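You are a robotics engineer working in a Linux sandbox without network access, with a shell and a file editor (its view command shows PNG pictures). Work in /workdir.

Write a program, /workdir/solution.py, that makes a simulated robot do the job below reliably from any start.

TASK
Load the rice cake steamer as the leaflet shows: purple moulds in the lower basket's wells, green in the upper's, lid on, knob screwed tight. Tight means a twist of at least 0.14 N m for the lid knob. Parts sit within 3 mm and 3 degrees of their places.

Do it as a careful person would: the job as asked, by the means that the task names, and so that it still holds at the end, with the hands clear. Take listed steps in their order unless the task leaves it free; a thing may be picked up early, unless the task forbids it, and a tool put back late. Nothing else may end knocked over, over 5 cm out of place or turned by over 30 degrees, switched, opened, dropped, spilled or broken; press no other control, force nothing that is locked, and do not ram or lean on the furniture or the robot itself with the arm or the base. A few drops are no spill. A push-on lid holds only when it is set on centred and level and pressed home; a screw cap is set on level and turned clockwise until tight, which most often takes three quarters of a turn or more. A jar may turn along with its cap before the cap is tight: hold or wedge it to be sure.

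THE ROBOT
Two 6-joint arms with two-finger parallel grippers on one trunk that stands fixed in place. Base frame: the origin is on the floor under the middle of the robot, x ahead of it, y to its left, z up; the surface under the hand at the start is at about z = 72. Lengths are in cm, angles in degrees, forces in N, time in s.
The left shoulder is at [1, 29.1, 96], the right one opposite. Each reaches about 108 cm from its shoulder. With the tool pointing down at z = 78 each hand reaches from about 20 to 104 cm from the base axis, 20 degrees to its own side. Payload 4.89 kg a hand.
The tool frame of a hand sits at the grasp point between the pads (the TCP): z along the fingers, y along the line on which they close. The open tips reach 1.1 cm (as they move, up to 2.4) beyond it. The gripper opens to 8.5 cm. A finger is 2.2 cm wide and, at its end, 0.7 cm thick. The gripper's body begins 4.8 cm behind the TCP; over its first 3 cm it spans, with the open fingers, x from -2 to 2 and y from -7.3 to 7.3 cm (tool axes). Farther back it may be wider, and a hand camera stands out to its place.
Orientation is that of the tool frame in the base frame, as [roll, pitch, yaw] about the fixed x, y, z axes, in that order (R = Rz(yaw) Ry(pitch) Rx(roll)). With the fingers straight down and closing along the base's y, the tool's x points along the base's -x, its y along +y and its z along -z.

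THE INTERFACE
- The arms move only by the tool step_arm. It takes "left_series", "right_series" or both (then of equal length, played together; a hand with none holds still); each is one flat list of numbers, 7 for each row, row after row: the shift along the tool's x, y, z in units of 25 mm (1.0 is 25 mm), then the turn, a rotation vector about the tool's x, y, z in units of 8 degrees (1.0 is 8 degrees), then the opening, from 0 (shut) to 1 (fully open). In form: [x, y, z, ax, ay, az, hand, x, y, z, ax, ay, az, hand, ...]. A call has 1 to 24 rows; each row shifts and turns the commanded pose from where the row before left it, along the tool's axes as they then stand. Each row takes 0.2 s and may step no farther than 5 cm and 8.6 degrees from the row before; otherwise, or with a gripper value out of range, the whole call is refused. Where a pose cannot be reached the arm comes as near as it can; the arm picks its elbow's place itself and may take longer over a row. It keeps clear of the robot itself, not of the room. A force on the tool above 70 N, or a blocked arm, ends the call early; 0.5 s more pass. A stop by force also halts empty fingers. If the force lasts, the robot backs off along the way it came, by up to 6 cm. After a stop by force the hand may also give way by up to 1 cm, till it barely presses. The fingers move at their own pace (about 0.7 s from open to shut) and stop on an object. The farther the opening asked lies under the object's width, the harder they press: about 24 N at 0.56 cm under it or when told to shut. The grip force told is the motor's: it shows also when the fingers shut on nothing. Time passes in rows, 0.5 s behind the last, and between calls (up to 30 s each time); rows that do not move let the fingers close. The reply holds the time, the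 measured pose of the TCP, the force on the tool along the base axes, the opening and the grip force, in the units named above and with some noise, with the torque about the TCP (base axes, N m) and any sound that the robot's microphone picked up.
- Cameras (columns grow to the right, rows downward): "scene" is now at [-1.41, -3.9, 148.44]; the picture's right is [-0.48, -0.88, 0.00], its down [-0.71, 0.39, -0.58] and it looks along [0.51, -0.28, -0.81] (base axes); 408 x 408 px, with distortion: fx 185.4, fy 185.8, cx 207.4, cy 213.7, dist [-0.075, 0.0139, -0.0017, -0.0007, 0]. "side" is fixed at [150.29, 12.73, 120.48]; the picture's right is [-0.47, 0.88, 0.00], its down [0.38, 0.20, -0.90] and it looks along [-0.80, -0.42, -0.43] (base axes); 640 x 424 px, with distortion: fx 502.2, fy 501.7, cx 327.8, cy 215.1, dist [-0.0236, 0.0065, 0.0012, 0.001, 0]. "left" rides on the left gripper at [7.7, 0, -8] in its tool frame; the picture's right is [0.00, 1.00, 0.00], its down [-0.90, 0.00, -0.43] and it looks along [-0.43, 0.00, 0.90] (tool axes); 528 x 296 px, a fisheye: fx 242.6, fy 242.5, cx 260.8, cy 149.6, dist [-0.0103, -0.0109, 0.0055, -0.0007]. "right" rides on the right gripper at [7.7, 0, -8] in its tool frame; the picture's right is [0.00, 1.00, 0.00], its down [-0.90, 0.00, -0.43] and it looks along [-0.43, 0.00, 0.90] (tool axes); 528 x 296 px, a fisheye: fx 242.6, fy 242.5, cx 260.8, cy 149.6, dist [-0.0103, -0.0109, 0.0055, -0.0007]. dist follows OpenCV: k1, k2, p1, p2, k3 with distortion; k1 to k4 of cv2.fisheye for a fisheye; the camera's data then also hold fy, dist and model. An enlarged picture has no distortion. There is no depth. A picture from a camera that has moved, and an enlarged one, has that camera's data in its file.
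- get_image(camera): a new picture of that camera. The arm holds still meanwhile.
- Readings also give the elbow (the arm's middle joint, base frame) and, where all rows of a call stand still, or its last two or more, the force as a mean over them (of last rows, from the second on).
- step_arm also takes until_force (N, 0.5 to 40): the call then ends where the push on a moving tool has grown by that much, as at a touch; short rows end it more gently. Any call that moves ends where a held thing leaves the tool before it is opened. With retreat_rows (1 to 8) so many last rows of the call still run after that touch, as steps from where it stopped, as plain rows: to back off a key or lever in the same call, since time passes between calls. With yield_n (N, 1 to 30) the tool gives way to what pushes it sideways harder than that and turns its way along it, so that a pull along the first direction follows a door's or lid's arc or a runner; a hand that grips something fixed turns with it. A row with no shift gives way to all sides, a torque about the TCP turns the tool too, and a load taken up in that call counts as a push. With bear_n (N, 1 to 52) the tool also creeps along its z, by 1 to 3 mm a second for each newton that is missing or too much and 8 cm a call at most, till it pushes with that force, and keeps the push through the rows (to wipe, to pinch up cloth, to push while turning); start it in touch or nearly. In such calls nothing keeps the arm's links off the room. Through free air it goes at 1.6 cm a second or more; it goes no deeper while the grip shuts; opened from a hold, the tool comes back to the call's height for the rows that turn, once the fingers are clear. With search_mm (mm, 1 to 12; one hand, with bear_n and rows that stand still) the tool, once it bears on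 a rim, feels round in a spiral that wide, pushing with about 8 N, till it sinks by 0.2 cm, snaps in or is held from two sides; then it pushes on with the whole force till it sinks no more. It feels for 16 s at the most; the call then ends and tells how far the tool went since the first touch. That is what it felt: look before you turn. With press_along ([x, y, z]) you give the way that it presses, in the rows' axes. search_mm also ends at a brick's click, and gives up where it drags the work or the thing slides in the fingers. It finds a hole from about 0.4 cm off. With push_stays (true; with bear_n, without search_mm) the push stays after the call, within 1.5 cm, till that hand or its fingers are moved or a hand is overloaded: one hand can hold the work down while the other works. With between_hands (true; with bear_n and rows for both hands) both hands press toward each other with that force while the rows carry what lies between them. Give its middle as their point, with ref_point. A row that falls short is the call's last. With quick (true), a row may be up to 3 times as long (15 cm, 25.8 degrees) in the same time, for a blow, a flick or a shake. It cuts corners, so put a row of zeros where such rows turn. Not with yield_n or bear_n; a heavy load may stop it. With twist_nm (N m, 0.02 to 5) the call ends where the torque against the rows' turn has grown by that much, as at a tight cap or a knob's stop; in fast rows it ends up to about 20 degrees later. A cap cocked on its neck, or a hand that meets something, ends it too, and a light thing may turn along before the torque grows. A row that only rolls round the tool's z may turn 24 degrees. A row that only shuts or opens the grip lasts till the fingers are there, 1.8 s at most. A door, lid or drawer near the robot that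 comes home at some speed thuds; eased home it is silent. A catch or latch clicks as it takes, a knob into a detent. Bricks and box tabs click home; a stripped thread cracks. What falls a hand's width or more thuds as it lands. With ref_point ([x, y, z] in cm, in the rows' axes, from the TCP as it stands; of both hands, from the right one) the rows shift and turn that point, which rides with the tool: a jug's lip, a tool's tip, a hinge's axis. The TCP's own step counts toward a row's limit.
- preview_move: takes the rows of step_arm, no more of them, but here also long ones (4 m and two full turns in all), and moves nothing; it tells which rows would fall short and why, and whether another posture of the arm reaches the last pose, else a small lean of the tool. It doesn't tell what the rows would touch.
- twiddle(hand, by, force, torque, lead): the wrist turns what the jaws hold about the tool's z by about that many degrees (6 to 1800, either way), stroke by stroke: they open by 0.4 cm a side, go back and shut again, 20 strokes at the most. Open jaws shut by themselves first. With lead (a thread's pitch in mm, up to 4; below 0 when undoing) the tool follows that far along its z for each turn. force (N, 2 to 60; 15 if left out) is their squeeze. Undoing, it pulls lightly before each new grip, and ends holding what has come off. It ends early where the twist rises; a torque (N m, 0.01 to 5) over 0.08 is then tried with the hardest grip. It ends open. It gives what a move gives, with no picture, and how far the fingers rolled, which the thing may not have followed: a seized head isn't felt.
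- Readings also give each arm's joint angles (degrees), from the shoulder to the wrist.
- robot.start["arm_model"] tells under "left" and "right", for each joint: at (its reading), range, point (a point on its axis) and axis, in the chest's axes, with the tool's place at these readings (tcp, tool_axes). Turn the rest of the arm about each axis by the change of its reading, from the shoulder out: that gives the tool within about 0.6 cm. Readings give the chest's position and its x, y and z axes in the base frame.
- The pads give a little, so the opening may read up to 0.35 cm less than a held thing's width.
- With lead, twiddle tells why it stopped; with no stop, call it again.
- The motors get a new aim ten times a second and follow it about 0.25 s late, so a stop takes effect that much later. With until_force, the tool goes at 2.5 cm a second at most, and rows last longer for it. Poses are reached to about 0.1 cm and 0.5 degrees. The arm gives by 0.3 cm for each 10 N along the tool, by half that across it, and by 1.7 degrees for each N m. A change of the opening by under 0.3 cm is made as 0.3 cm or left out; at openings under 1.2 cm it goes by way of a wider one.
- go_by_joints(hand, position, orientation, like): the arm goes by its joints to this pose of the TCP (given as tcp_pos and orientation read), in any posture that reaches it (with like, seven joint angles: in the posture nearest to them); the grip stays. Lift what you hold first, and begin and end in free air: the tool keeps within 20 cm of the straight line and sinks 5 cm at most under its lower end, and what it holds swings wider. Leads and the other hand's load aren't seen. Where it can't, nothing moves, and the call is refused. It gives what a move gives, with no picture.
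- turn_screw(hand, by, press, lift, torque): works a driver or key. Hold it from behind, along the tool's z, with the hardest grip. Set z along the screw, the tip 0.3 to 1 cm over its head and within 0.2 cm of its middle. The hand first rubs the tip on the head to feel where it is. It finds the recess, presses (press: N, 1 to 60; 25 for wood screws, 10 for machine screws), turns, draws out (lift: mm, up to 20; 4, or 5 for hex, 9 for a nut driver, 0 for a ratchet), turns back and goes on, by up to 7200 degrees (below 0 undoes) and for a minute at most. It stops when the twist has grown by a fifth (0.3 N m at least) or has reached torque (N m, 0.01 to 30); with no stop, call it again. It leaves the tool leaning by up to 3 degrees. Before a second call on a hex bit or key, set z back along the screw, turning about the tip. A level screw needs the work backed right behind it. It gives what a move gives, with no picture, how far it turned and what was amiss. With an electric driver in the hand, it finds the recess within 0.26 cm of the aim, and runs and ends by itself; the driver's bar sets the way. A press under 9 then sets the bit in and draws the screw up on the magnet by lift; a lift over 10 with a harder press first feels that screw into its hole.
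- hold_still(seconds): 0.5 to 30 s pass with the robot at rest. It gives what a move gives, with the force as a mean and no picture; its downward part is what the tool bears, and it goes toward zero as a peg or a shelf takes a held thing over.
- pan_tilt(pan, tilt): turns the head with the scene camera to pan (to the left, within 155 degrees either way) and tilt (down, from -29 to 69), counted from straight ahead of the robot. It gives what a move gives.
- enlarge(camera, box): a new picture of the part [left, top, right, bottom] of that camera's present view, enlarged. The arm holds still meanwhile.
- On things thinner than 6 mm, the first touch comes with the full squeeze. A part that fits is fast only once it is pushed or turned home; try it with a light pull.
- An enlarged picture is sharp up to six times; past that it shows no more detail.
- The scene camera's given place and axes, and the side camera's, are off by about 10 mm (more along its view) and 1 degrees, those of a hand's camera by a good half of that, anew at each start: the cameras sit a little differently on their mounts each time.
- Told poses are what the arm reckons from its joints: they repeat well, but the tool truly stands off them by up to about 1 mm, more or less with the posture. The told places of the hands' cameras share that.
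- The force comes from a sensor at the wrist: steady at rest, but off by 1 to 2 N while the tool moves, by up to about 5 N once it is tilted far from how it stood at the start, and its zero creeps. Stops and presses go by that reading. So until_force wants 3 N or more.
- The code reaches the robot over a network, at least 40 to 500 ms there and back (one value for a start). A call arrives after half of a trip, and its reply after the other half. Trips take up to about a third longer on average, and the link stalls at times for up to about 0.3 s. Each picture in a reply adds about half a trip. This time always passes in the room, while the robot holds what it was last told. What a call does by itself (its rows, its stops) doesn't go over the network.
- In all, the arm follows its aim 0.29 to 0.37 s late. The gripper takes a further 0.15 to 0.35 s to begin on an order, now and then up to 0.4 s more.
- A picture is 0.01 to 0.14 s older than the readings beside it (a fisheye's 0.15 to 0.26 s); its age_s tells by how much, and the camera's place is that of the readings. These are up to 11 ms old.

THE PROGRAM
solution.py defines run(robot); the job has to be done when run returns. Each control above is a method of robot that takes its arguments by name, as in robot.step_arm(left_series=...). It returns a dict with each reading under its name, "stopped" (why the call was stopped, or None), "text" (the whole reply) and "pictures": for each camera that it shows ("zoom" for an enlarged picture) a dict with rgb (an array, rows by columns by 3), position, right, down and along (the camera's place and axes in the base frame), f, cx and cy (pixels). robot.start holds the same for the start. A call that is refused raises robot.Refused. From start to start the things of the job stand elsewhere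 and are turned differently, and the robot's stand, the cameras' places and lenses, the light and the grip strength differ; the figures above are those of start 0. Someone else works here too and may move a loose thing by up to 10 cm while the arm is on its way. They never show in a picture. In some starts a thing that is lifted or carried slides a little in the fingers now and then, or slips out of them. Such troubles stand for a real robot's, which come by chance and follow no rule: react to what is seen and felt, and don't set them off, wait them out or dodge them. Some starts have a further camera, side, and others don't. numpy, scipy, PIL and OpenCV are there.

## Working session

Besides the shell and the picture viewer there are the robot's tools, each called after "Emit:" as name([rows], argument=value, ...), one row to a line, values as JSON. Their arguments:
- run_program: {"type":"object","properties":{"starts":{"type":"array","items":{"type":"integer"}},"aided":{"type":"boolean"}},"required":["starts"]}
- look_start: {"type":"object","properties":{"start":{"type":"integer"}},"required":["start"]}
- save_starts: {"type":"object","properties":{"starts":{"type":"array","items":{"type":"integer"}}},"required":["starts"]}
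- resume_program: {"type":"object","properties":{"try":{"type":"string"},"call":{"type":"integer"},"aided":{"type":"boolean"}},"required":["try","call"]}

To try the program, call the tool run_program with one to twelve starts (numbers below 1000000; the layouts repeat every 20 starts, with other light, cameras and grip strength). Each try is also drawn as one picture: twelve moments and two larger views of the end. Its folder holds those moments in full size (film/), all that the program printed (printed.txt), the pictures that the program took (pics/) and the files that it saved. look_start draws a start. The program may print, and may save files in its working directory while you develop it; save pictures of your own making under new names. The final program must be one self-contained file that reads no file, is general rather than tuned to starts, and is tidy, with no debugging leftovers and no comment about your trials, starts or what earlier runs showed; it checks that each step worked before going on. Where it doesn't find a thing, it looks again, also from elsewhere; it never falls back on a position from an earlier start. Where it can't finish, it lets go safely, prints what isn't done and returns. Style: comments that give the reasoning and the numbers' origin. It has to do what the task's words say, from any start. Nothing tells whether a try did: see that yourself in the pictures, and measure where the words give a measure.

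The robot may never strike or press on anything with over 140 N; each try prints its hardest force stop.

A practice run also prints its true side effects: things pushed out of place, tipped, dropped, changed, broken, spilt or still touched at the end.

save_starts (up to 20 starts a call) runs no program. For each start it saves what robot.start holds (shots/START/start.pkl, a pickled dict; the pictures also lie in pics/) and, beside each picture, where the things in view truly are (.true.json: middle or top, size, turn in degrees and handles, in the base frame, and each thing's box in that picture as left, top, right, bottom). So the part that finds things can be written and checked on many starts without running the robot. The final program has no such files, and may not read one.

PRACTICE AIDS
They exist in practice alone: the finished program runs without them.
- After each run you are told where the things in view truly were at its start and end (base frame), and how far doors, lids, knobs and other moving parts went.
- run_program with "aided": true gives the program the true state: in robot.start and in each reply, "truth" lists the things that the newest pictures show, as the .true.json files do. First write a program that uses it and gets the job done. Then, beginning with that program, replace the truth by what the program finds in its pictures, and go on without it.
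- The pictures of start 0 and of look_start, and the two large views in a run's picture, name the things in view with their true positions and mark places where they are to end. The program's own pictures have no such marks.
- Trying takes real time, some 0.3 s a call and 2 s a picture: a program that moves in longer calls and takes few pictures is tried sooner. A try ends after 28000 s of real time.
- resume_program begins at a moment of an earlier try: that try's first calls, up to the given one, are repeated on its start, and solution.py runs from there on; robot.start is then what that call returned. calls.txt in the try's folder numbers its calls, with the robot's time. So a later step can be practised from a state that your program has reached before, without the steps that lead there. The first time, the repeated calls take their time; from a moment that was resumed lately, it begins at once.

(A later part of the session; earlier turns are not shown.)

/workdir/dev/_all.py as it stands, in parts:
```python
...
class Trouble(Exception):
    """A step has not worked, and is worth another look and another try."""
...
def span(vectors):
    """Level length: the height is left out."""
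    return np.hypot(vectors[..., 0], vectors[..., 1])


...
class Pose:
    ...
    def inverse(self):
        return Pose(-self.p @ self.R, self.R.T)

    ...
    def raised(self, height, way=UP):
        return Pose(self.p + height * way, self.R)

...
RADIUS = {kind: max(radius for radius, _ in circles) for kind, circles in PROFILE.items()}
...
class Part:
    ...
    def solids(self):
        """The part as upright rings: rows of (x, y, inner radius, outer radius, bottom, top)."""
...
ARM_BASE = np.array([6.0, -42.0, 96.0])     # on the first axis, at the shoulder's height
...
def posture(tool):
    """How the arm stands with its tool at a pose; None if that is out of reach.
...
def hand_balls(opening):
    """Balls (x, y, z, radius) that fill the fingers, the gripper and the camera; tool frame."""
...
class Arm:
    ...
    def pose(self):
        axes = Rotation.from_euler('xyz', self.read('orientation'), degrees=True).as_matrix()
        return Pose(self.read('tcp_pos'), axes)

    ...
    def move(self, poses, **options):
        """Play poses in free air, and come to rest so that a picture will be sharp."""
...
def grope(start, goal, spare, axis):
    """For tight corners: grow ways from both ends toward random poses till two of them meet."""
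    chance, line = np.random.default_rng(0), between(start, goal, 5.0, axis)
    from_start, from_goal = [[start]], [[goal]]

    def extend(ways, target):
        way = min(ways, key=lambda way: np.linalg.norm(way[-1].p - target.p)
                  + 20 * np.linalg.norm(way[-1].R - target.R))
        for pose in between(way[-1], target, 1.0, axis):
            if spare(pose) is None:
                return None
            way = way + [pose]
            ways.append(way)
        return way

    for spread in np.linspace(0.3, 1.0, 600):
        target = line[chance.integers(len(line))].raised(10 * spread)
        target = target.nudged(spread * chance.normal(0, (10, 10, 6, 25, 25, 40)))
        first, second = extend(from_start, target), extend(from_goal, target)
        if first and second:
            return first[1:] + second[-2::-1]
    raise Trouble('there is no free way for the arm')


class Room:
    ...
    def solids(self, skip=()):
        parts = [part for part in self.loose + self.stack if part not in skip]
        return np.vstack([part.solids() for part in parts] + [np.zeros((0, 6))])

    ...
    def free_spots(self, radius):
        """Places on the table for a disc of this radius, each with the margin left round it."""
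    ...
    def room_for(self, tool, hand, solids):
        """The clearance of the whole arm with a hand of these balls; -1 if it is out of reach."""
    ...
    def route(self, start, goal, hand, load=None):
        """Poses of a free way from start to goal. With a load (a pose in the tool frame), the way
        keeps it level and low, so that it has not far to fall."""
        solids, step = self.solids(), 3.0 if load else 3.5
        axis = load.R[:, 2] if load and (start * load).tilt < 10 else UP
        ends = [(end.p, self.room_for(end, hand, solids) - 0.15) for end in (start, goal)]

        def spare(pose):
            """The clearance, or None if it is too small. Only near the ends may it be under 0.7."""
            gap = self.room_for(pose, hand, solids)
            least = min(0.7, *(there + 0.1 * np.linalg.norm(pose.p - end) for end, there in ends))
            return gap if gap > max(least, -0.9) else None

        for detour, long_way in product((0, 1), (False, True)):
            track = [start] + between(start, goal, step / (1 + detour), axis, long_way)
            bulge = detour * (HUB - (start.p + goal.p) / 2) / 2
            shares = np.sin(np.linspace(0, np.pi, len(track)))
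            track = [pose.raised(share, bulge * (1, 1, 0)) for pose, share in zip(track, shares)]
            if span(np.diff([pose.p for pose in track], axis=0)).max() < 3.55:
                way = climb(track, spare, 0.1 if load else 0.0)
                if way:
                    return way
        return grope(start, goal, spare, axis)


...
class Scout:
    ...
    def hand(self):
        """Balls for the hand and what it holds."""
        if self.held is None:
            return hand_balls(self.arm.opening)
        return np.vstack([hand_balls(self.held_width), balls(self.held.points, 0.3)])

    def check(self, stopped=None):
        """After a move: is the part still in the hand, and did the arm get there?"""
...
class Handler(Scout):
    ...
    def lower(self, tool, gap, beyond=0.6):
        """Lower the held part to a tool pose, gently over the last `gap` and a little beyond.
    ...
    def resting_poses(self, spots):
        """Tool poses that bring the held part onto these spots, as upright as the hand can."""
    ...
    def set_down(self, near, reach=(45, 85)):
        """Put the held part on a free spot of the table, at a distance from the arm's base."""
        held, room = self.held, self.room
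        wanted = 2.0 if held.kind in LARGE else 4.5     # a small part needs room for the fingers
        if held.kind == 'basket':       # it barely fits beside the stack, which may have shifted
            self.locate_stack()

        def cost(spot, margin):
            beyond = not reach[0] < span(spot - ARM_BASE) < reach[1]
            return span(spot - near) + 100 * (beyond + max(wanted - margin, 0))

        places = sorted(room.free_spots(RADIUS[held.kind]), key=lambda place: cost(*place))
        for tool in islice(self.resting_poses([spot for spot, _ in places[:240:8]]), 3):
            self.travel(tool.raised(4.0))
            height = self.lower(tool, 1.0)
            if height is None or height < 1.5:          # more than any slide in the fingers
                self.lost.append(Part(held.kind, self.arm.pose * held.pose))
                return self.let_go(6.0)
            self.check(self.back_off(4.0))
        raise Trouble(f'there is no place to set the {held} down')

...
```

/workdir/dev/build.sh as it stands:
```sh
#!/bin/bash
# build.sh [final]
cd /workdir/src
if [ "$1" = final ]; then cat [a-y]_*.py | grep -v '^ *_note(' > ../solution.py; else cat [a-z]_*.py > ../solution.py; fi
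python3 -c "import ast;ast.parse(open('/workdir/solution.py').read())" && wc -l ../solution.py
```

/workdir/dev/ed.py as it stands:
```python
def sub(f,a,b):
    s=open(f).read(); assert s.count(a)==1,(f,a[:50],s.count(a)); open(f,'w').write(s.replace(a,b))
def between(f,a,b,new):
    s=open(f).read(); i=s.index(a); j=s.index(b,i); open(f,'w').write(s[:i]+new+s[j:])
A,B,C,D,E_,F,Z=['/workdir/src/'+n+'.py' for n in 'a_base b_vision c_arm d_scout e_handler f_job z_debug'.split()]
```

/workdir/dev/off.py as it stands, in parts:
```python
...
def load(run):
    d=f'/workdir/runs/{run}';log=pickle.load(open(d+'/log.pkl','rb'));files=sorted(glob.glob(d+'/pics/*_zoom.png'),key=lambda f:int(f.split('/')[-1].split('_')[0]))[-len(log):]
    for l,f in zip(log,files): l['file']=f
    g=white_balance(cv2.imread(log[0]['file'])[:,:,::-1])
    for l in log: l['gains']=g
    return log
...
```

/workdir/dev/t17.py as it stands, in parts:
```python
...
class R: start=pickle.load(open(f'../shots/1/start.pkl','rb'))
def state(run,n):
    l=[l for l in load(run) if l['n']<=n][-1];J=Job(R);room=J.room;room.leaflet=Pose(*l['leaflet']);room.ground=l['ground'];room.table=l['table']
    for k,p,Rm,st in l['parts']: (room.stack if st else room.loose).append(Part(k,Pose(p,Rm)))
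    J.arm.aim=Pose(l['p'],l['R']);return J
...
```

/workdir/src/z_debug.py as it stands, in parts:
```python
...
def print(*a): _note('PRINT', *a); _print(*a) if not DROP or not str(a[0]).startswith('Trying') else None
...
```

```bash
cd /workdir; cat src/d_scout.py; cat src/z_debug.py
```

```text
# ---------------------------------------------------------------------------------------------
# Looking

WIDE = [113, 0, 409, 296]       # the largest square of the hand camera's picture: 80 degrees
SWEEPS = (0, 9, -7)             # sideways offsets of the lines from which the table is searched
LOOKING_LEANS = (0, 15, -15, 30, -30, -45)
SURVEY_HEIGHT = 108.0           # the hand passes 7 cm over the leaflet, the tallest thing here


class Scout:
    """Moves the hand camera about and keeps the model of the room up to date."""

    def __init__(self, robot):
        self.robot = robot
        self.arm = Arm(robot, 'right')
        self.room = Room()
        self.mount = Pose()         # the camera's errors of place and of colour
        self.gains = None
        self.held = None            # the part in the hand; its pose is then in the tool frame
        self.held_width = 0.0
        self.lost = []              # parts that fell or were not met, at their last known poses
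        self.dropped = False        # has anything fallen since the wells were last checked?
        self.lens = robot.start['pictures']['right']
        self.lens_pose = self.arm.pose.inverse() * camera_pose(self.lens)

    def hand(self):
        """Balls for the hand and what it holds."""
        if self.held is None:
            return hand_balls(self.arm.opening)
        return np.vstack([hand_balls(self.held_width), balls(self.held.points, 0.3)])

    def check(self, stopped=None):
        """After a move: is the part still in the hand, and did the arm get there?"""
        if self.held and abs(self.arm.width - self.held_width) > 0.3:
            fallen = Part(self.held.kind, self.arm.pose * self.held.pose)
            if self.arm.width < max(self.held_width - 1.5, 0.2):
                self.lost.append(fallen)
                self.held, self.dropped = None, True
                raise Trouble(f'the {fallen} slipped from the fingers')
            self.held_width = self.arm.width
            raise Trouble(f'the {fallen} has shifted in the fingers')
        if stopped:
            raise Trouble(f'the arm stopped ({stopped})')

    def travel(self, goal):
        way = self.room.route(self.arm.aim, goal, self.hand(), self.held and self.held.pose)
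        self.check(self.arm.move(way))

    def turning_cost(self, tool):
        """In half turns. The last joint has ends, so it may have to go the long way round."""
        now, then = posture(self.arm.aim), posture(tool)
        roll = abs(then.roll - now.roll) if now and then else 0.0
        return max(np.linalg.norm(turn_vector(tool.R @ self.arm.aim.R.T)), roll) / 180

    def look(self, points=None):
        """A picture: the widest, or one enlarged round some points."""
        box = WIDE
        if points is not None:
            q = (self.arm.pose * self.lens_pose).inverse()(points)
            # In the fisheye, the distance from the middle grows with the angle.
            uv = q[:, :2] * (self.lens['f'] * np.arctan2(span(q), q[:, 2]) / span(q))[:, None]
            uv += (self.lens['cx'], self.lens['cy'])
            size = int(np.clip(np.ptp(uv, axis=0).max() + 30, 100, 296))
            corner = np.clip((uv.min(axis=0) + uv.max(axis=0) - size) / 2,
                             0, np.array(self.lens['rgb'].shape[1::-1]) - size)
            box = [int(v) for v in (*corner, *(corner + size))]
        picture = self.robot.enlarge(camera='right', box=box)['pictures']['zoom']
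        if self.gains is None:
            self.gains = white_balance(picture['rgb'])
        return View(picture, self.arm.pose, self.arm.width, self.mount, self.gains)

    def point_camera(self, point, distance, slant=0.0, earlier=()):
        """Aim the camera at a point from a slant off plumb, and from where no earlier view was."""
        hand, solids = self.hand(), self.room.solids()
        # A held basket hangs to one side of the fingers, and the camera has to look past it.
        past = -1.4 * self.held.pose.p[1] if self.held else 0.0
        choices = []
        for yaw, lean in product(range(0, 360, 30), (0,) if self.held else LOOKING_LEANS):
            # A held part is kept upright.
            axes = turn(yaw * UP) @ self.held.pose.R.T if self.held else hand_axes(yaw, lean)
            # The line of sight runs 15 degrees off the tool's axis, well before the fingers.
            for aside in (0, 7, -7):
                sight = axes @ (-0.27 * distance, past + aside, distance)
                tool = Pose(point - sight - axes @ CAMERA_PLACE, axes)
                cost = self.turning_cost(tool) + abs(aside) / 5 + abs(lean) / 40
                cost += abs(angle_between(sight, -UP) - max(slant, 15)) / 12
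                line = balls(np.linspace(point - 0.2 * sight, point - sight, 9), 1.5)
                cost += 5 * (self.room.clearance(line, solids) < 0)
                for view in earlier:
                    apart = angle_between(sight, point - view.camera.p)
                    cost += max(3 - apart / max(slant / 2, 8), 0)
                choices.append((cost, tool))
        for _, tool in sorted(choices, key=lambda choice: choice[0]):
            if self.room.room_for(tool, hand, solids) > 2.0:
                return self.travel(tool)
        raise Trouble('there is no place to look from')

    def look_at(self, point, distance, slant=0.0, earlier=(), size=None):
        """A picture of a point, enlarged to `size` all round it if that is given."""
        self.point_camera(point, distance, slant, earlier)
        return self.look(size and point + size * heading(np.arange(0, 360, 45)))

    # -- getting to know the place --------------------------------------------------------------

    def update_room(self, view):
        """Strike out loose parts where a view shows bare table, and enter the ones it shows."""
        room = self.room
        for part in list(room.loose):
            # Only its top is sure to show in its own colour, and only from well above.
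            top = part.pose(0.8 * HEIGHT[part.kind] * UP)
            if room.stands(part) and angle_between(view.camera.p - top, UP) < 50:
                shown = view.sample('is thing', square_grid(0.5 * RADIUS[part.kind], 0.3) + top)
                if np.isfinite(shown).mean() > 0.8 and np.nanmean(shown) < 0.4:
                    room.loose.remove(part)
        for part in room.stack:
            view.hide(part.points)
        for part in detect(view, room.table):
            if self.plausible(part):
                room.note(part)

    def plausible(self, part):
        """Not a print on the leaflet, a second pot, or a handle taken for the knob."""
        room = self.room
        if room.leaflet is not None:
            x, y, _ = room.leaflet.inverse()(part.pose.p)
            if y < -LEAFLET_DEPTH or (y < 0 and abs(x) < LEAFLET_WIDTH / 2):
                return False
        pans = [other for other in room.loose + room.stack if other.kind in PANS]
        handles = [pan.pose((x, 0, 0)) for pan in pans for x in (-9.4, 9.4)]
        if part.kind == 'knob' and any(span(handle - part.pose.p) < 2.6 for handle in handles):
            return False
        return not any(part.kind == 'pot' or span(other.pose.p - part.pose.p) < PAN_RADIUS
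                       for other in room.stack)

    def nearest(self, kind, point):
        parts = [part for part in self.room.loose if part.kind == kind]
        return min(parts, key=lambda part: span(part.pose.p - point), default=None)

    def park_left_arm(self):
        """The right arm reaches everything, so the left one only makes room."""
        left = Arm(self.robot, 'left')
        high = left.aim.raised(max(SURVEY_HEIGHT - left.aim.p[2], 0))
        aside = Pose((45, 32, high.p[2]), high.R)
        self.check(left.move(between(left.aim, high, 4.5) + between(high, aside, 4.5)))

    def sweep(self, offset):
        """Pictures along the right arm's side of the table, from near to far."""
        self.arm.opening = FULL_OPENING
        for x in (38, 54, 70, 84):
            self.travel(Pose((x, -28 + offset, SURVEY_HEIGHT), hand_axes(0)))
            yield self.look()

    def calibrate(self, basket):
        """Measure the camera's mount and the table's height on a basket's steam holes.

        Turning about the plumb line shows the mount's sideways error; leaning shows the rest.
        """
        toward = bearing(basket.pose.p - ARM_BASE) - 15
        for _ in range(3):
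            sightings = []
            for yaw, lean in ((0, 0), (90, 0), (150, -25), (30, 15), (-70, -25), (-150, 0)):
                hand, solids = self.hand(), self.room.solids()
                # The arm or the leaflet may call for another side or a longer distance.
                turned = (hand_axes(toward + yaw + more, lean) for more in (0, 25, -25, 50, -50))
                tools = (Pose(basket.pose.p - axes @ (CAMERA_PLACE + (-0.3 * d, 0, d)), axes)
                         for axes in turned for d in (22, 27, 33))
                tool = next((t for t in tools if self.room.room_for(t, hand, solids) > 2.0), None)
                if tool is None:
                    continue
                self.travel(tool)
                view = self.look()
                self.update_room(view)
                basket = self.nearest('basket', basket.pose.p) or basket
                pose, holes, pixels = fit_holes(view, basket.pose, LOOSE)
                if len(holes) > 60:
                    sightings.append((view, holes, pixels))
                    seen = pose
            if len(sightings) >= 4:
                mount, pose, misfit = fit_mount(sightings, seen)
                if misfit < 0.12:       # else the basket was moved meanwhile
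                    self.mount, self.room.table = mount, pose.p[2]
                    return [view for view, _, _ in sightings]
            toward += 25
        raise Trouble('the hand camera could not be calibrated')

    def survey(self):
        """Find the pot, the leaflet and the loose parts, and calibrate the camera."""
        self.room = room = Room()
        views = []
        for offset in SWEEPS:       # further sweeps only if something is not found
            for view in self.sweep(offset):
                views.append(view)
                self.update_room(view)
            pot = max((part for part in room.loose if part.kind == 'pot'),
                      key=lambda part: part.weight, default=None)
            room.leaflet = pot and find_leaflet(views[-4:], pot.pose)
            if room.leaflet and self.nearest('basket', HUB):
                break
        else:
            raise Trouble('the pot, a basket or the leaflet was not found')
        views += self.calibrate(self.nearest('basket', HUB))
        room.loose = []
        for view in views:
            view.remount(self.mount)
            self.update_room(view)
        room.leaflet = find_leaflet(views, Pose(np.r_[pot.pose.p[:2], room.table])) or room.leaflet
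        room.stack = [self.nearest('pot', pot.pose.p) or pot]
        room.loose = [part for part in room.loose if part.kind != 'pot']
        footprints = np.vstack([part.points[:, :2] for part in room.loose + room.stack])
        room.ground = cv2.convexHull(np.float32(footprints))[:, 0]

    # -- the stack ------------------------------------------------------------------------------

    def top(self):
        """The topmost of pot, baskets and lid."""
        return [part for part in self.room.stack if part.kind in LARGE][-1]

    def refit(self, view, part):
        """A part's pose in a view, from a guess that is close; None if it is not there."""
        if part.kind == 'basket':
            pose, holes, _ = fit_holes(view, part.pose)
            return pose if len(holes) >= 30 else None
        reach = 1.5 if part.kind in LARGE else 0.7
        pose, support = fit_edges([view], part.kind, part.pose, ON_LEVEL, reach)
        if support < 0.55:
            return None
        if part.kind == 'pot':
            yaw = handle_yaw([view], pose)
            if yaw is None:
                return None
            # Of the handle line's two senses, the one whose odd well (+y) faces the leaflet.
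            behind = self.room.leaflet.p - pose.p
            pose = upright(pose.p, yaw + 180 * (heading(yaw + 90) @ behind < 0))
        return pose

    def shift_stack(self, pose):
        """The top part is seen at this pose; what lies under and in it has moved along."""
        top = self.top().pose
        change = upright(pose.p, pose.yaw) * upright(top.p, top.yaw).inverse()
        for part in self.room.stack:
            part.pose = change * part.pose

    def locate_stack(self, earlier=()):
        """Look at the stack from above; if it has been moved, from higher up and other sides."""
        top, views = self.top(), list(earlier)
        rim = EDGES[top.kind][0].height * UP
        for distance in (22, 22, 32, 32, 26):
            view = self.look_at(top.pose(rim), distance, earlier=views[-2:])
            if self.held:
                view.hide(view.tool(self.held.points), 0.3)
            pose = self.refit(view, top)
            if pose and distance < 30:
                self.shift_stack(pose)
                return view
            views.append(view)
            discs = [place for place, _ in find_discs(view, top.pose(rim)[2])
                     if span(place - top.pose.p) < 13]
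            if discs:
                place = min(discs, key=lambda place: span(place - top.pose.p))
                self.shift_stack(Pose(np.r_[place[:2], top.pose.p[2]], top.pose.R))
        raise Trouble('the pot was not found again')

    def cover_seat(self):
        """Where the next basket or the lid belongs: on the top part, its handles over the pot's."""
        top, pot = self.top().pose, self.room.stack[0].pose
        yaw = top.yaw + np.clip(wrap(pot.yaw - top.yaw) / 2, -1, 1)
        return upright(top.p + (HEIGHT[self.top().kind] - NESTING) * UP, yaw)

    def centred(self, pose):
        """A pose shifted by as much as the top part is off the pot's axis.

        A seat has 2 mm of play, which is used to keep the storeys' small errors from adding up.
        """
        offset = np.clip(self.room.stack[0].pose.p - self.top().pose.p, -0.2, 0.2)
        return Pose(pose.p + offset * (1, 1, 0), pose.R)

    # -- parts that are not where they were -----------------------------------------------------

    def strays(self, view, kind):
        """Patches of a part's colour that no known part explains, as (middle, outline)."""
        room, top = self.room, self.top()
        for part in room.loose + room.stack:
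            if FAMILY[part.kind] == FAMILY[kind]:
                for piece in pieces(part.kind):
                    view.hide(part.pose(piece), 0.3)
        wedge = [(x, y, z) for x in (-LEAFLET_WIDTH / 2, LEAFLET_WIDTH / 2)
                 for y, z in ((0, 0), (-LEAFLET_DEPTH, 0), (-LEAFLET_SETBACK, LEAFLET_HEIGHT))]
        view.hide(room.leaflet(wedge), 1.0)
        if kind == 'knob' and top.kind == 'lid':
            view.clear_lid(top)
        found = []
        for outline in find_patches(view, kind, view.camera.p[2] - room.table - 5):
            # It is on the table, unless the line of sight goes into the top of the stack first.
            pixel = (outline.min(axis=0) + outline.max(axis=0)) / 2
            floor, level = top.pose.raised(HEIGHT[top.kind] - NESTING), 0.7 * HEIGHT[kind]
            if span(view.trace_back(pixel, floor, NESTING)) > PAN_RADIUS:
                floor = Pose(room.table * UP)
            elif kind in COLOURS:
                floor = top.pose.raised(FLOOR)
                if span(view.trace_back(pixel, floor, level)) > PAN_RADIUS - 1:
                    continue        # a mirror image in the basket's wall
            middle = floor(view.trace_back(pixel, floor, level)) - 0.2 * HEIGHT[kind] * UP
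            # Farther out it is something beside the table. Only small parts roll far.
            outside = -cv2.pointPolygonTest(room.ground, tuple(map(float, middle[:2])), True)
            if (outside < (3 if kind in LARGE else 15) and span(middle - ARM_BASE) < FARTHEST
                    and fits_size(view, outline, kind, middle)):
                found.append((middle, outline))
        return found

    def nearest_stray(self, view, kind, point, within):
        found = [stray for stray in self.strays(view, kind) if span(stray[0] - point) < within]
        return min(found, key=lambda stray: span(stray[0] - point), default=(None, None))

    def lying_on_stack(self, view, lost):
        """The pose of a basket or lid that has fallen flat onto the stack, else None."""
        seat = self.cover_seat().raised(NESTING / 2)       # between seated and lying on the rim
        if lost.kind not in LARGE or span(lost.pose.p - seat.p) > PAN_RADIUS:
            return None
        if lost.kind == 'basket':
            guess = upright(np.r_[lost.pose.p[:2], seat.p[2]], lost.pose.yaw)
            pose, holes, _ = fit_holes(view, guess, LOOSE)
            found = len(holes) > 60
        else:
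            # The basket's rim is a circle of steel too, so many short fits beat one long one.
            fits = [fit_edges([view], 'lid', seat * Pose(offset), ANY_HEIGHT, 0.6)
                    for offset in square_grid(6.0, 1.0).reshape(-1, 3)]
            pose, support = max(fits, key=lambda fit: fit[1])
            _note('  on stack', pose.p - seat.p, support)
            found = support > 0.6 and (span(pose.p - seat.p) > 1 or not self.refit(view, self.top()))
        return pose if found and abs(pose.p[2] - seat.p[2]) < 1.5 else None

    def measure_stray(self, kind, middle):
        """A part's pose, however it lies, from its outlines seen from several sides; or None."""
        table, large = self.room.table, kind in LARGE
        sightings, views = [], []
        while len(sightings) < 3 + large and len(views) < 5 + large:
            view = self.look_at(middle, 36 if large else 22, 28, views, None if large else 5.0)
            views.append(view)
            _, outline = self.nearest_stray(view, kind, middle, 3 + RADIUS[kind])
            if outline is not None:
                sightings.append((view, outline))
        pose = fit_stray(sightings, kind, middle, table) if len(sightings) >= 2 else None
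        # Outlines give a small part's tilt to 10 degrees, and it cannot rest at under 45.
        if pose and pose.tilt < (4 if large else 20) and abs(pose.p[2] - table) < 0.5:
            return upright(np.r_[Part(kind, pose).middle[:2], table], pose.yaw)
        return pose

    def track_down(self, lost):
        """Look for a part round its last known place, and enter it in the room again."""
        room, views = self.room, []
        self.arm.opening = FULL_OPENING
        for distance in (32, 36, 42):
            views.append(self.look_at(np.r_[lost.middle[:2], room.table + 5], distance, 0, views))
            pose = self.lying_on_stack(views[-1], lost)
            if pose:
                break
            middle, _ = self.nearest_stray(views[-1], lost.kind, lost.middle, 0.8 * distance)
            if middle is not None:
                pose = self.measure_stray(lost.kind, middle)
                break
        if pose:
            room.loose.append(Part(lost.kind, pose, 9.0))
            room.loose[-1].tried = lost.tried
        else:       # next to something grey, steel has no outline of its own, but its rim shows
            self.update_room(views[0])

    def find(self, kind):
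        """A loose part of this kind: one that has fallen if there is any, else the farthest.

        There is only one lid and one knob, so of those the surest sighting is taken.
        """
        def rank(part):
            single = kind in ('lid', 'knob')
            return not self.room.stands(part), part.weight if single else span(part.pose.p - ARM_BASE)

        views = (view for offset in SWEEPS for view in self.sweep(offset))
        while True:
            while self.lost:
                self.track_down(self.lost.pop())
            parts = [part for part in self.room.loose if part.kind == kind]
            if parts:
                return max(parts, key=rank)
            view = next(views, None)
            if view is None:
                raise Trouble(f'no {name(kind)} was found')
            self.lost += [Part(kind, Pose(middle)) for middle, _ in self.strays(view, kind)[:2]]


# ==== development only ====
import pickle, traceback, sys, os
np.set_printoptions(precision=2, suppress=True, linewidth=170)
DROP = {}   #DROP
if DROP: TRIES = 10
_KIND = {'steamer pot': 'pot', 'steamer basket': 'basket', 'steamer lid': 'lid', 'lid knob': 'knob', 'purple cake mould': 'purple', 'green cake mould': 'green'}
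_LOG, _NOTES, _S = [], [], {'truth': None, 'n': 0, 't': 0, 'drops': 0}
def _note(*a): _NOTES.append(f"[{_S['n']} t{_S['t']:.0f}] " + ' '.join(str(x) for x in a))
class _Spy:
    def __init__(s, robot): s._r = robot; s.start = robot.start; s.Refused = robot.Refused
    def __getattr__(s, name):
        f = getattr(s._r, name)
        def g(**k):
            r = f(**k); _S['n'] += 1; _S['t'] = r.get('t', _S['t'])
            if name == 'enlarge': _S['truth'] = r.get('truth'); _S['pic'] = r['pictures']['zoom']
            extra = [l for l in r['text'].split('\n') if ('sound' in l.lower() or 'hear' in l.lower())]
            if r.get('stopped') and 'as much as was asked' not in r['stopped'] or extra: _note('STOP', (r.get('stopped') or '')[:80], extra, r.get('right_tcp_pos'), r.get('right_gripper_width'))
            return r
        return g
def _err(kind, pose):
    T = [t for t in _S['truth'] or [] if _KIND.get(t['name']) == kind]
    if not T: return ''
    c = pose(HEIGHT[kind] / 2 * UP); t = min(T, key=lambda t: np.linalg.norm(t['centre'] - c))
    return f"err {c - t['centre']} tilt {pose.tilt:.1f}/{t['tilt']}" + (f" yaw {wrap(pose.yaw - t['yaw']):.1f}" if kind in PANS else '')
def _wrap(name, after):
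    f = getattr(Job, name)
    def g(self, *a, **k):
        r = f(self, *a, **k); after(self, r, *a); return r
    setattr(Job, name, g)
def _look(self, v, *a):
    st = [f.name for f in traceback.extract_stack() if f.name not in ('g', '_look', 'look_at')]
    _LOG.append(dict(n=_S['n'], pic={k: x for k, x in _S['pic'].items() if k != 'rgb'}, p=v.tool.p, R=v.tool.R, w=self.arm.width, truth=_S['truth'], tag='/'.join(st[-2:]),
        mount=(self.mount.p, self.mount.R), table=self.room.table, held=self.held and (self.held.kind, self.held.pose.p, self.held.pose.R), leaflet=self.room.leaflet and (self.room.leaflet.p, self.room.leaflet.R), ground=self.room.ground,
        parts=[(q.kind, q.pose.p, q.pose.R, q in self.room.stack) for q in self.room.loose + self.room.stack]))
_wrap('look', _look)
_wrap('refit', lambda s, r, v, p, *a: (p.kind in LARGE or not r) and _note('refit', p.kind, r and _err(p.kind, r)))
_wrap('measure_held', lambda s, r: _note('held', s.held.kind, r, s.held.pose.p, round(180 - s.held.pose.tilt, 1), _err(s.held.kind, s.arm.pose * s.held.pose)))
_wrap('pick', lambda s, r, p, *a: _note('picked', p.kind, p.pose.p, _err(p.kind, p.pose), s.held.pose.p, round(180 - s.held.pose.tilt, 1), s.arm.width))
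_wrap('lower', lambda s, r, tool, *a: _note('lowered', r and round(r, 2), s.arm.pose.p - tool.p, s.arm.read('force')))
_wrap('track_down', lambda s, r, l: _note('tracked', l.kind, l.middle, '->', [(p.middle, _err(p.kind, p.pose)) for p in s.room.loose[-1:] if p.kind == l.kind], len(s.room.loose)))
_wrap('screw_down', lambda s, r: _note('screwed', r, s.arm.pose.p - s.stud(), s.arm.read('torque')))
_wrap('survey', lambda s, r: _note('survey', s.mount.p, turn_vector(s.mount.R), round(s.room.table, 2), ''.join(sorted(p.kind[0] for p in s.room.loose)), s.room.leaflet.p))
_travel = Job.travel
def _dropping_travel(self, goal):
    rng = _S['rng']
    st = [f.name for f in traceback.extract_stack()]
    key = self.held and self.held.kind
    if self.held and 'set_down' not in st and not self.lost and _S.get(key, 0) < DROP.get(key, 0) and ('swing_in' not in st or rng.random() < 0.3):
        _S[key] = _S.get(key, 0) + 1
        way = self.room.route(self.arm.aim, goal, self.hand(), self.held.pose); k = rng.integers(max(len(way) - DROP.get('late', 99), 1), len(way) + 1); arm = self.arm
        tip = rng.choice(DROP.get('tip', [0])) if self.held.kind not in LARGE else 0
        arm.play(way[:max(k - 2, 0)]) if k > 2 else None
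        if tip:
            arm.play(way[max(k - 2, 0):k]); g = arm.aim * Pose(R=turn([0, tip, 0])); g = g.raised(2.0)
            if self.room.room_for(g, self.hand(), self.room.solids()) > 1: arm.straight(g)
            arm.grip(self.held_width + 1.5)
        else:
            arm.opening = self.held_width + 2.0; arm.play(way[max(k - 2, 0):k + 1])
        arm.move([arm.aim] * 3); _note('DROPPED', self.held.kind, k, len(way), tip, (arm.pose * self.held.pose).p); self.back_off(5); arm.grip(0); self.check()
    return _travel(self, goal)
Job.travel = _dropping_travel
def _after_pick(s, r, p, *a):
    if DROP and p.kind == 'basket' and a and a[0] is not None and _S['rng'].random() < 0.5:
        e = _S['rng'].uniform(1, 8) * heading(_S['rng'].uniform(0, 360)); _note('MISPLACED', e); s.shift_stack(s.top().pose.raised(1, e))
_wrap('pick', _after_pick)
_print = print
def print(*a): _note('PRINT', *a); _print(*a) if not DROP or not str(a[0]).startswith('Trying') else None
_run = run
def run(robot):
    _S['rng'] = np.random.default_rng(int(abs(sum(robot.start['right_tcp_pos']) * 100)) + DROP.get('seed', 0))
    try: _run(_Spy(robot))
    except Exception: _note(traceback.format_exc()); _print(traceback.format_exc()[-600:])
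    finally:
        pickle.dump(_LOG, open('log.pkl', 'wb')); open('notes.txt', 'w').write('\n'.join(_NOTES) + '\n')
```

```bash
cd /workdir/dev; cat > t40.py <<'E'
from t17 import *
L=load('038_start222')
for l in L:
    if 126<=l['n']<=134: print(l['n'],l.get('name'),np.round(l['p'],2),list(l.keys()))
J=state('038_start222',132)
a=J.arm.aim
print(a.p,a.R,posture(a))
for dz in np.arange(-5,6,1.): print(dz,posture(a.raised(dz)) is not None, round(J.room.room_for(a.raised(dz),hand_balls(0.6),J.room.solids()),2))
E
python3 t40.py; sed -n 125,140p ../runs/038_start222/calls.txt | cut -c1-200
```

```text
127 None [108.54 -18.05  82.41] ['n', 'pic', 'p', 'R', 'w', 'truth', 'tag', 'mount', 'table', 'held', 'leaflet', 'ground', 'parts', 'file', 'gains']
[108.54 -18.05  82.41] [[ 0.62  0.5   0.6 ]
 [ 0.36 -0.87  0.35]
 [ 0.7   0.   -0.72]] Posture(shoulder=array([  5.67, -28.6 ,  96.  ]), elbow=array([ 48.21, -40.96, 100.88]), knuckle=array([ 86.65, -40.02,  93.3 ]), heel=array([ 86.32, -26.62,  93.3 ]), wrist=array([ 93.93, -26.43,  99.79]), roll=np.float64(158.63754907391913))
-5.0 True -0.02
-4.0 True 0.24
-3.0 True 1.16
-2.0 True 2.15
-1.0 True 3.14
0.0 True 4.14
1.0 True 5.13
2.0 True 6.13
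3.0 True 7.13
4.0 True 8.13
5.0 True 8.6
125 259.1 s enlarge
126 260.9 s step_arm
127 261.1 s enlarge
128 262.7 s step_arm
129 266.2 s step_arm
130 267.4 s step_arm
131 268.9 s step_arm
132 270.5 s step_arm
133 276.5 s step_arm
134 283.1 s step_arm
135 289.7 s step_arm
136 296.1 s step_arm
137 302.5 s step_arm
138 309.3 s step_arm
139 315.6 s step_arm
140 322.1 s step_arm
```

```bash
cd /workdir/dev; cat > t40.py <<'E'
from t17 import *
import time
J=state('038_start222',132)
room=J.room
lid=[p for p in room.loose if p.kind=='lid'][0]
hover=J.arm.aim
tool=hover.raised(-5.0)
print('tool',tool.p,'lid',lid.pose.p)
room.loose.remove(lid)
J.held=Part('lid',tool.inverse()*lid.pose);J.held_width=0.55
J.arm.aim=tool.raised(4.5)
print([ (p.kind,np.round(p.pose.p,1)) for p in room.loose+room.stack])
held=J.held
near=lid.pose.p;reach=(45,97);wanted=2.0
def cost(spot, margin):
    beyond = not reach[0] < span(spot - ARM_BASE) < reach[1]
    return span(spot - near) + 100 * (beyond + max(wanted - margin, 0))
places = sorted(room.free_spots(RADIUS[held.kind]), key=lambda place: cost(*place))
print(places[:3])
for t in islice(J.resting_poses([s for s,_ in places[:240:8]]),3):
    print('goal',t.p,t.R[:,2],posture(t).roll,posture(J.arm.aim).roll,room.room_for(t.raised(4),J.hand(),room.solids()),room.room_for(J.arm.aim,J.hand(),room.solids()))
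    t0=time.time()
    try: print(len(room.route(J.arm.aim,t.raised(4),J.hand(),held.pose)))
    except Trouble as e: print(e)
    print(time.time()-t0)
E
python3 t40.py
```

```text
tool [108.54 -18.05  77.41] lid [109.31 -17.61  71.99]
[('green', array([ 33. , -54.3,  72. ])), ('green', array([ 34., -18.,  72.])), ('knob', array([ 30.9, -24.9,  72. ])), ('green', array([ 53.5, -15.7,  72. ])), ('green', array([ 63. , -11.9,  72. ])), ('green', array([ 70.4, -11.6,  72. ])), ('basket', array([ 48.5, -35.9,  72. ])), ('pot', array([ 72. , -32.7,  72. ])), ('basket', array([ 72.1, -32.7,  76.7])), ('purple', array([ 72.1, -37.3,  77.1])), ('purple', array([ 76.4, -34.1,  77.1])), ('purple', array([ 74.8, -29. ,  77.1])), ('purple', array([ 69.4, -29. ,  77.1])), ('purple', array([ 67.7, -34.1,  77.1]))]
[(array([100.3 , -20.24,  71.99]), np.float64(12.319446821688839)), (array([100.3 , -21.24,  71.99]), np.float64(11.822428167815186)), (array([ 99.3 , -17.24,  71.99]), np.float64(13.212428213882141))]
goal [ 99.62 -19.67  77.42] [ 0.53 -0.45 -0.72] -135.86124072383635 158.63754907391913 6.156903658133272 5.270189164637837
there is no free way for the arm
4.325389385223389
goal [100.62 -23.67  77.42] [ 0.53 -0.45 -0.72] -138.685956452909 158.63754907391913 5.443686696835172 5.270189164637837
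there is no free way for the arm
4.167005777359009
goal [ 97.62 -19.81  77.42] [ 0.53  0.45 -0.72] 147.5829845363967 158.63754907391913 2.7701063527446657 5.270189164637837
4
0.021183013916015625
```

```bash
cd /workdir/dev; cat > e50.py <<'E'
from ed import *
sub(C,"""    \"\"\"For tight corners: grow ways from both ends toward random poses till two of them meet.\"\"\"""",
"""    \"\"\"For tight corners: grow ways from both ends toward random poses till two of them meet.\"\"\"""")
sub(C,"""            return first[1:] + second[-2::-1]
    raise Trouble('there is no free way for the arm')""","""            return first[1:] + second[-2::-1]
    return None""")
sub(C,"""        \"\"\"Poses of a free way from start to goal. With a load (a pose in the tool frame), the way
        keeps it level and low, so that it has not far to fall.\"\"\"""",
"""        \"\"\"Poses of a free way from start to goal, or None. With a load (a pose in the tool frame),
        the way keeps it level and low, so that it has not far to fall.\"\"\"""")
sub(D,"""    def travel(self, goal):
        way = self.room.route(self.arm.aim, goal, self.hand(), self.held and self.held.pose)
        self.check(self.arm.move(way))
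""","""    def travel_to_any(self, goals):
        \"\"\"Go to the first of some poses that there is a free way to. Gives that pose, or None.\"\"\"
        for goal in islice(goals, 12):
            way = self.room.route(self.arm.aim, goal, self.hand(), self.held and self.held.pose)
            if way:
                self.check(self.arm.move(way))
                return goal
        return None

    def travel(self, goal):
        if not self.travel_to_any([goal]):
            raise Trouble('there is no free way for the arm')
""")
sub(D,"""        for _, tool in sorted(choices, key=lambda choice: choice[0]):
            if self.room.room_for(tool, hand, solids) > 2.0:
                return self.travel(tool)
        raise Trouble('there is no place to look from')
""","""        tools = (tool for _, tool in sorted(choices, key=lambda choice: choice[0]))
        if not self.travel_to_any(t for t in tools if self.room.room_for(t, hand, solids) > 2.0):
            raise Trouble('there is no place to look from')
""")
sub(D,"""                tool = next((t for t in tools if self.room.room_for(t, hand, solids) > 2.0), None)
                if tool is None:
                    continue
                self.travel(tool)
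""","""                free = (tool for tool in tools if self.room.room_for(tool, hand, solids) > 2.0)
                if not self.travel_to_any(free):
                    continue
""")
sub(E_,"""        for tool in islice(self.resting_poses([spot for spot, _ in places[:240:8]]), 3):
            self.travel(tool.raised(4.0))
            height = self.lower(tool, 1.0)
""","""        tools = self.resting_poses([spot for spot, _ in places[:240:8]])
        for _ in range(3):
            hover = self.travel_to_any(tool.raised(4.0) for tool in tools)
            if hover is None:
                break
            height = self.lower(hover.raised(-4.0), 1.0)
""")
E
python3 e50.py; ./build.sh; cat acc.py; python3 acc.py 038 037
```

```text
2097 ../solution.py
# offsets from the pot's axis, by stage
from off import *
rows=[]
for pre in sys.argv[1:]:
  for d in sorted(glob.glob(f'/workdir/runs/{pre}_start*')):
    S=[l for l in pickle.load(open(d+'/log.pkl','rb')) if l['truth']]
    def get(l,kind,z): return [t for t in l['truth'] if KIND.get(t['name'])==kind and abs(t['centre'][2]-z)<.35]
    def seq(kind,z,n=1): return [(l,get(l,kind,z)) for l in S if len(get(l,kind,z))>=n]
    pot,b1,b2,lid,kn=seq('pot',74.7),seq('basket',79.1),seq('basket',83.2),seq('lid',86.8),seq('knob',89.1)
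    if not kn: continue
    c=lambda t:np.array(t['centre'][:2]);p0=c(pot[0][1][0]);p1=c(pot[-1][1][0])
    def at(sq,n): return [x for x in sq if x[0]['n']<=n][-1][1]
    nl=lid[0][0]['n']
    P,G=seq('purple',78.5,5),seq('green',82.6,5)
    def w(ms,b):
        W=upright(np.r_[c(b),0],b['yaw'])(WELLS)[:,:2];E=np.array([c(m)-W[np.linalg.norm(W-c(m),axis=1).argmin()] for m in ms]);return E
    wp,wg=w(P[-1][1],at(b1,P[-1][0]['n'])[0]),w(G[-1][1],at(b2,G[-1][0]['n'])[0])
    r=np.r_[p1-p0,c(b1[0][1][0])-p0,c(b2[0][1][0])-p0,c(lid[0][1][0])-p0,c(b1[-1][1][0])-p1,c(b2[-1][1][0])-p1,c(lid[-1][1][0])-p1,wp.mean(0),wg.mean(0)]
    rows.append(r);f=lambda a:' '.join(f'{round(x*10):2d}' for x in a)
    print(d[-12:],'pot',f(r[:2]),'| placed',f(r[2:4]),',',f(r[4:6]),',',f(r[6:8]),'| end',f(r[8:10]),',',f(r[10:12]),',',f(r[12:14]),'| wells',r[14:].round(2),wp.std(0).mean().round(2),wg.std(0).mean().round(2))
rows=np.array(rows);print(rows.mean(0).round(2));print(rows.std(0).round(2))
038_start204 pot  0  0 | placed  1  1 ,  3  0 ,  1  1 | end  1  2 ,  1  3 ,  1  2 | wells [ 0.12 -0.02  0.1  -0.06] 0.07 0.02
038_start207 pot  1  0 | placed  1  1 ,  2 -1 ,  2  1 | end  1  1 ,  2  1 ,  2 -1 | wells [ 0.1   0.   -0.02 -0.02] 0.02 0.08
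038_start211 pot  1  0 | placed  1  1 , -1 -1 , -2  0 | end  0  1 , -2  0 , -3 -1 | wells [-0.02  0.04  0.04 -0.04] 0.04 0.06
038_start214 pot  0  0 | placed  0  0 ,  0  1 , -1  1 | end  0  0 ,  0  1 , -1  2 | wells [ 0.   -0.04  0.06  0.08] 0.05 0.06
038_start218 pot  0  0 | placed  1  1 ,  0  0 , -1  0 | end  1  1 ,  0  0 ,  0  0 | wells [ 0.04 -0.06  0.02 -0.02] 0.05 0.06
038_start220 pot  0  0 | placed  1  1 ,  0  0 , -1  0 | end  1  1 ,  0  0 ,  0  0 | wells [ 0.06 -0.04  0.02  0.04] 0.04 0.07
038_start221 pot  0  0 | placed  1  1 ,  0  0 , -1  1 | end  1  1 ,  0  0 , -1 -1 | wells [ 0.08 -0.02  0.02  0.02] 0.07 0.04
038_start223 pot  0  0 | placed  0  0 ,  0  1 ,  1  1 | end  1  0 ,  1  1 ,  1  0 | wells [ 0.06 -0.02  0.06  0.  ] 0.04 0.09
038_start225 pot  0  0 | placed  0  1 ,  0 -1 ,  1  0 | end  1  1 ,  1 -1 ,  1  0 | wells [ 0.08 -0.02  0.02  0.04] 0.05 0.09
038_start226 pot  0  0 | placed  1  1 ,  0 -1 ,  0 -1 | end  1  1 ,  0  0 ,  1 -1 | wells [ 0.04  0.04  0.08 -0.02] 0.04 0.07
038_start234 pot  0  0 | placed  0  0 , -1  1 , -1  1 | end  0  0 ,  0  0 , -1  0 | wells [ 0.08 -0.02 -0.06  0.04] 0.04 0.07Traceback (most recent call last):
  File "/workdir/dev/acc.py", line 6, in <module>
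    S=[l for l in pickle.load(open(d+'/log.pkl','rb')) if l['truth']]
                              ~~~~^^^^^^^^^^^^^^^^^^^
FileNotFoundError: [Errno 2] No such file or directory: '/workdir/runs/037_start214/log.pkl'
```

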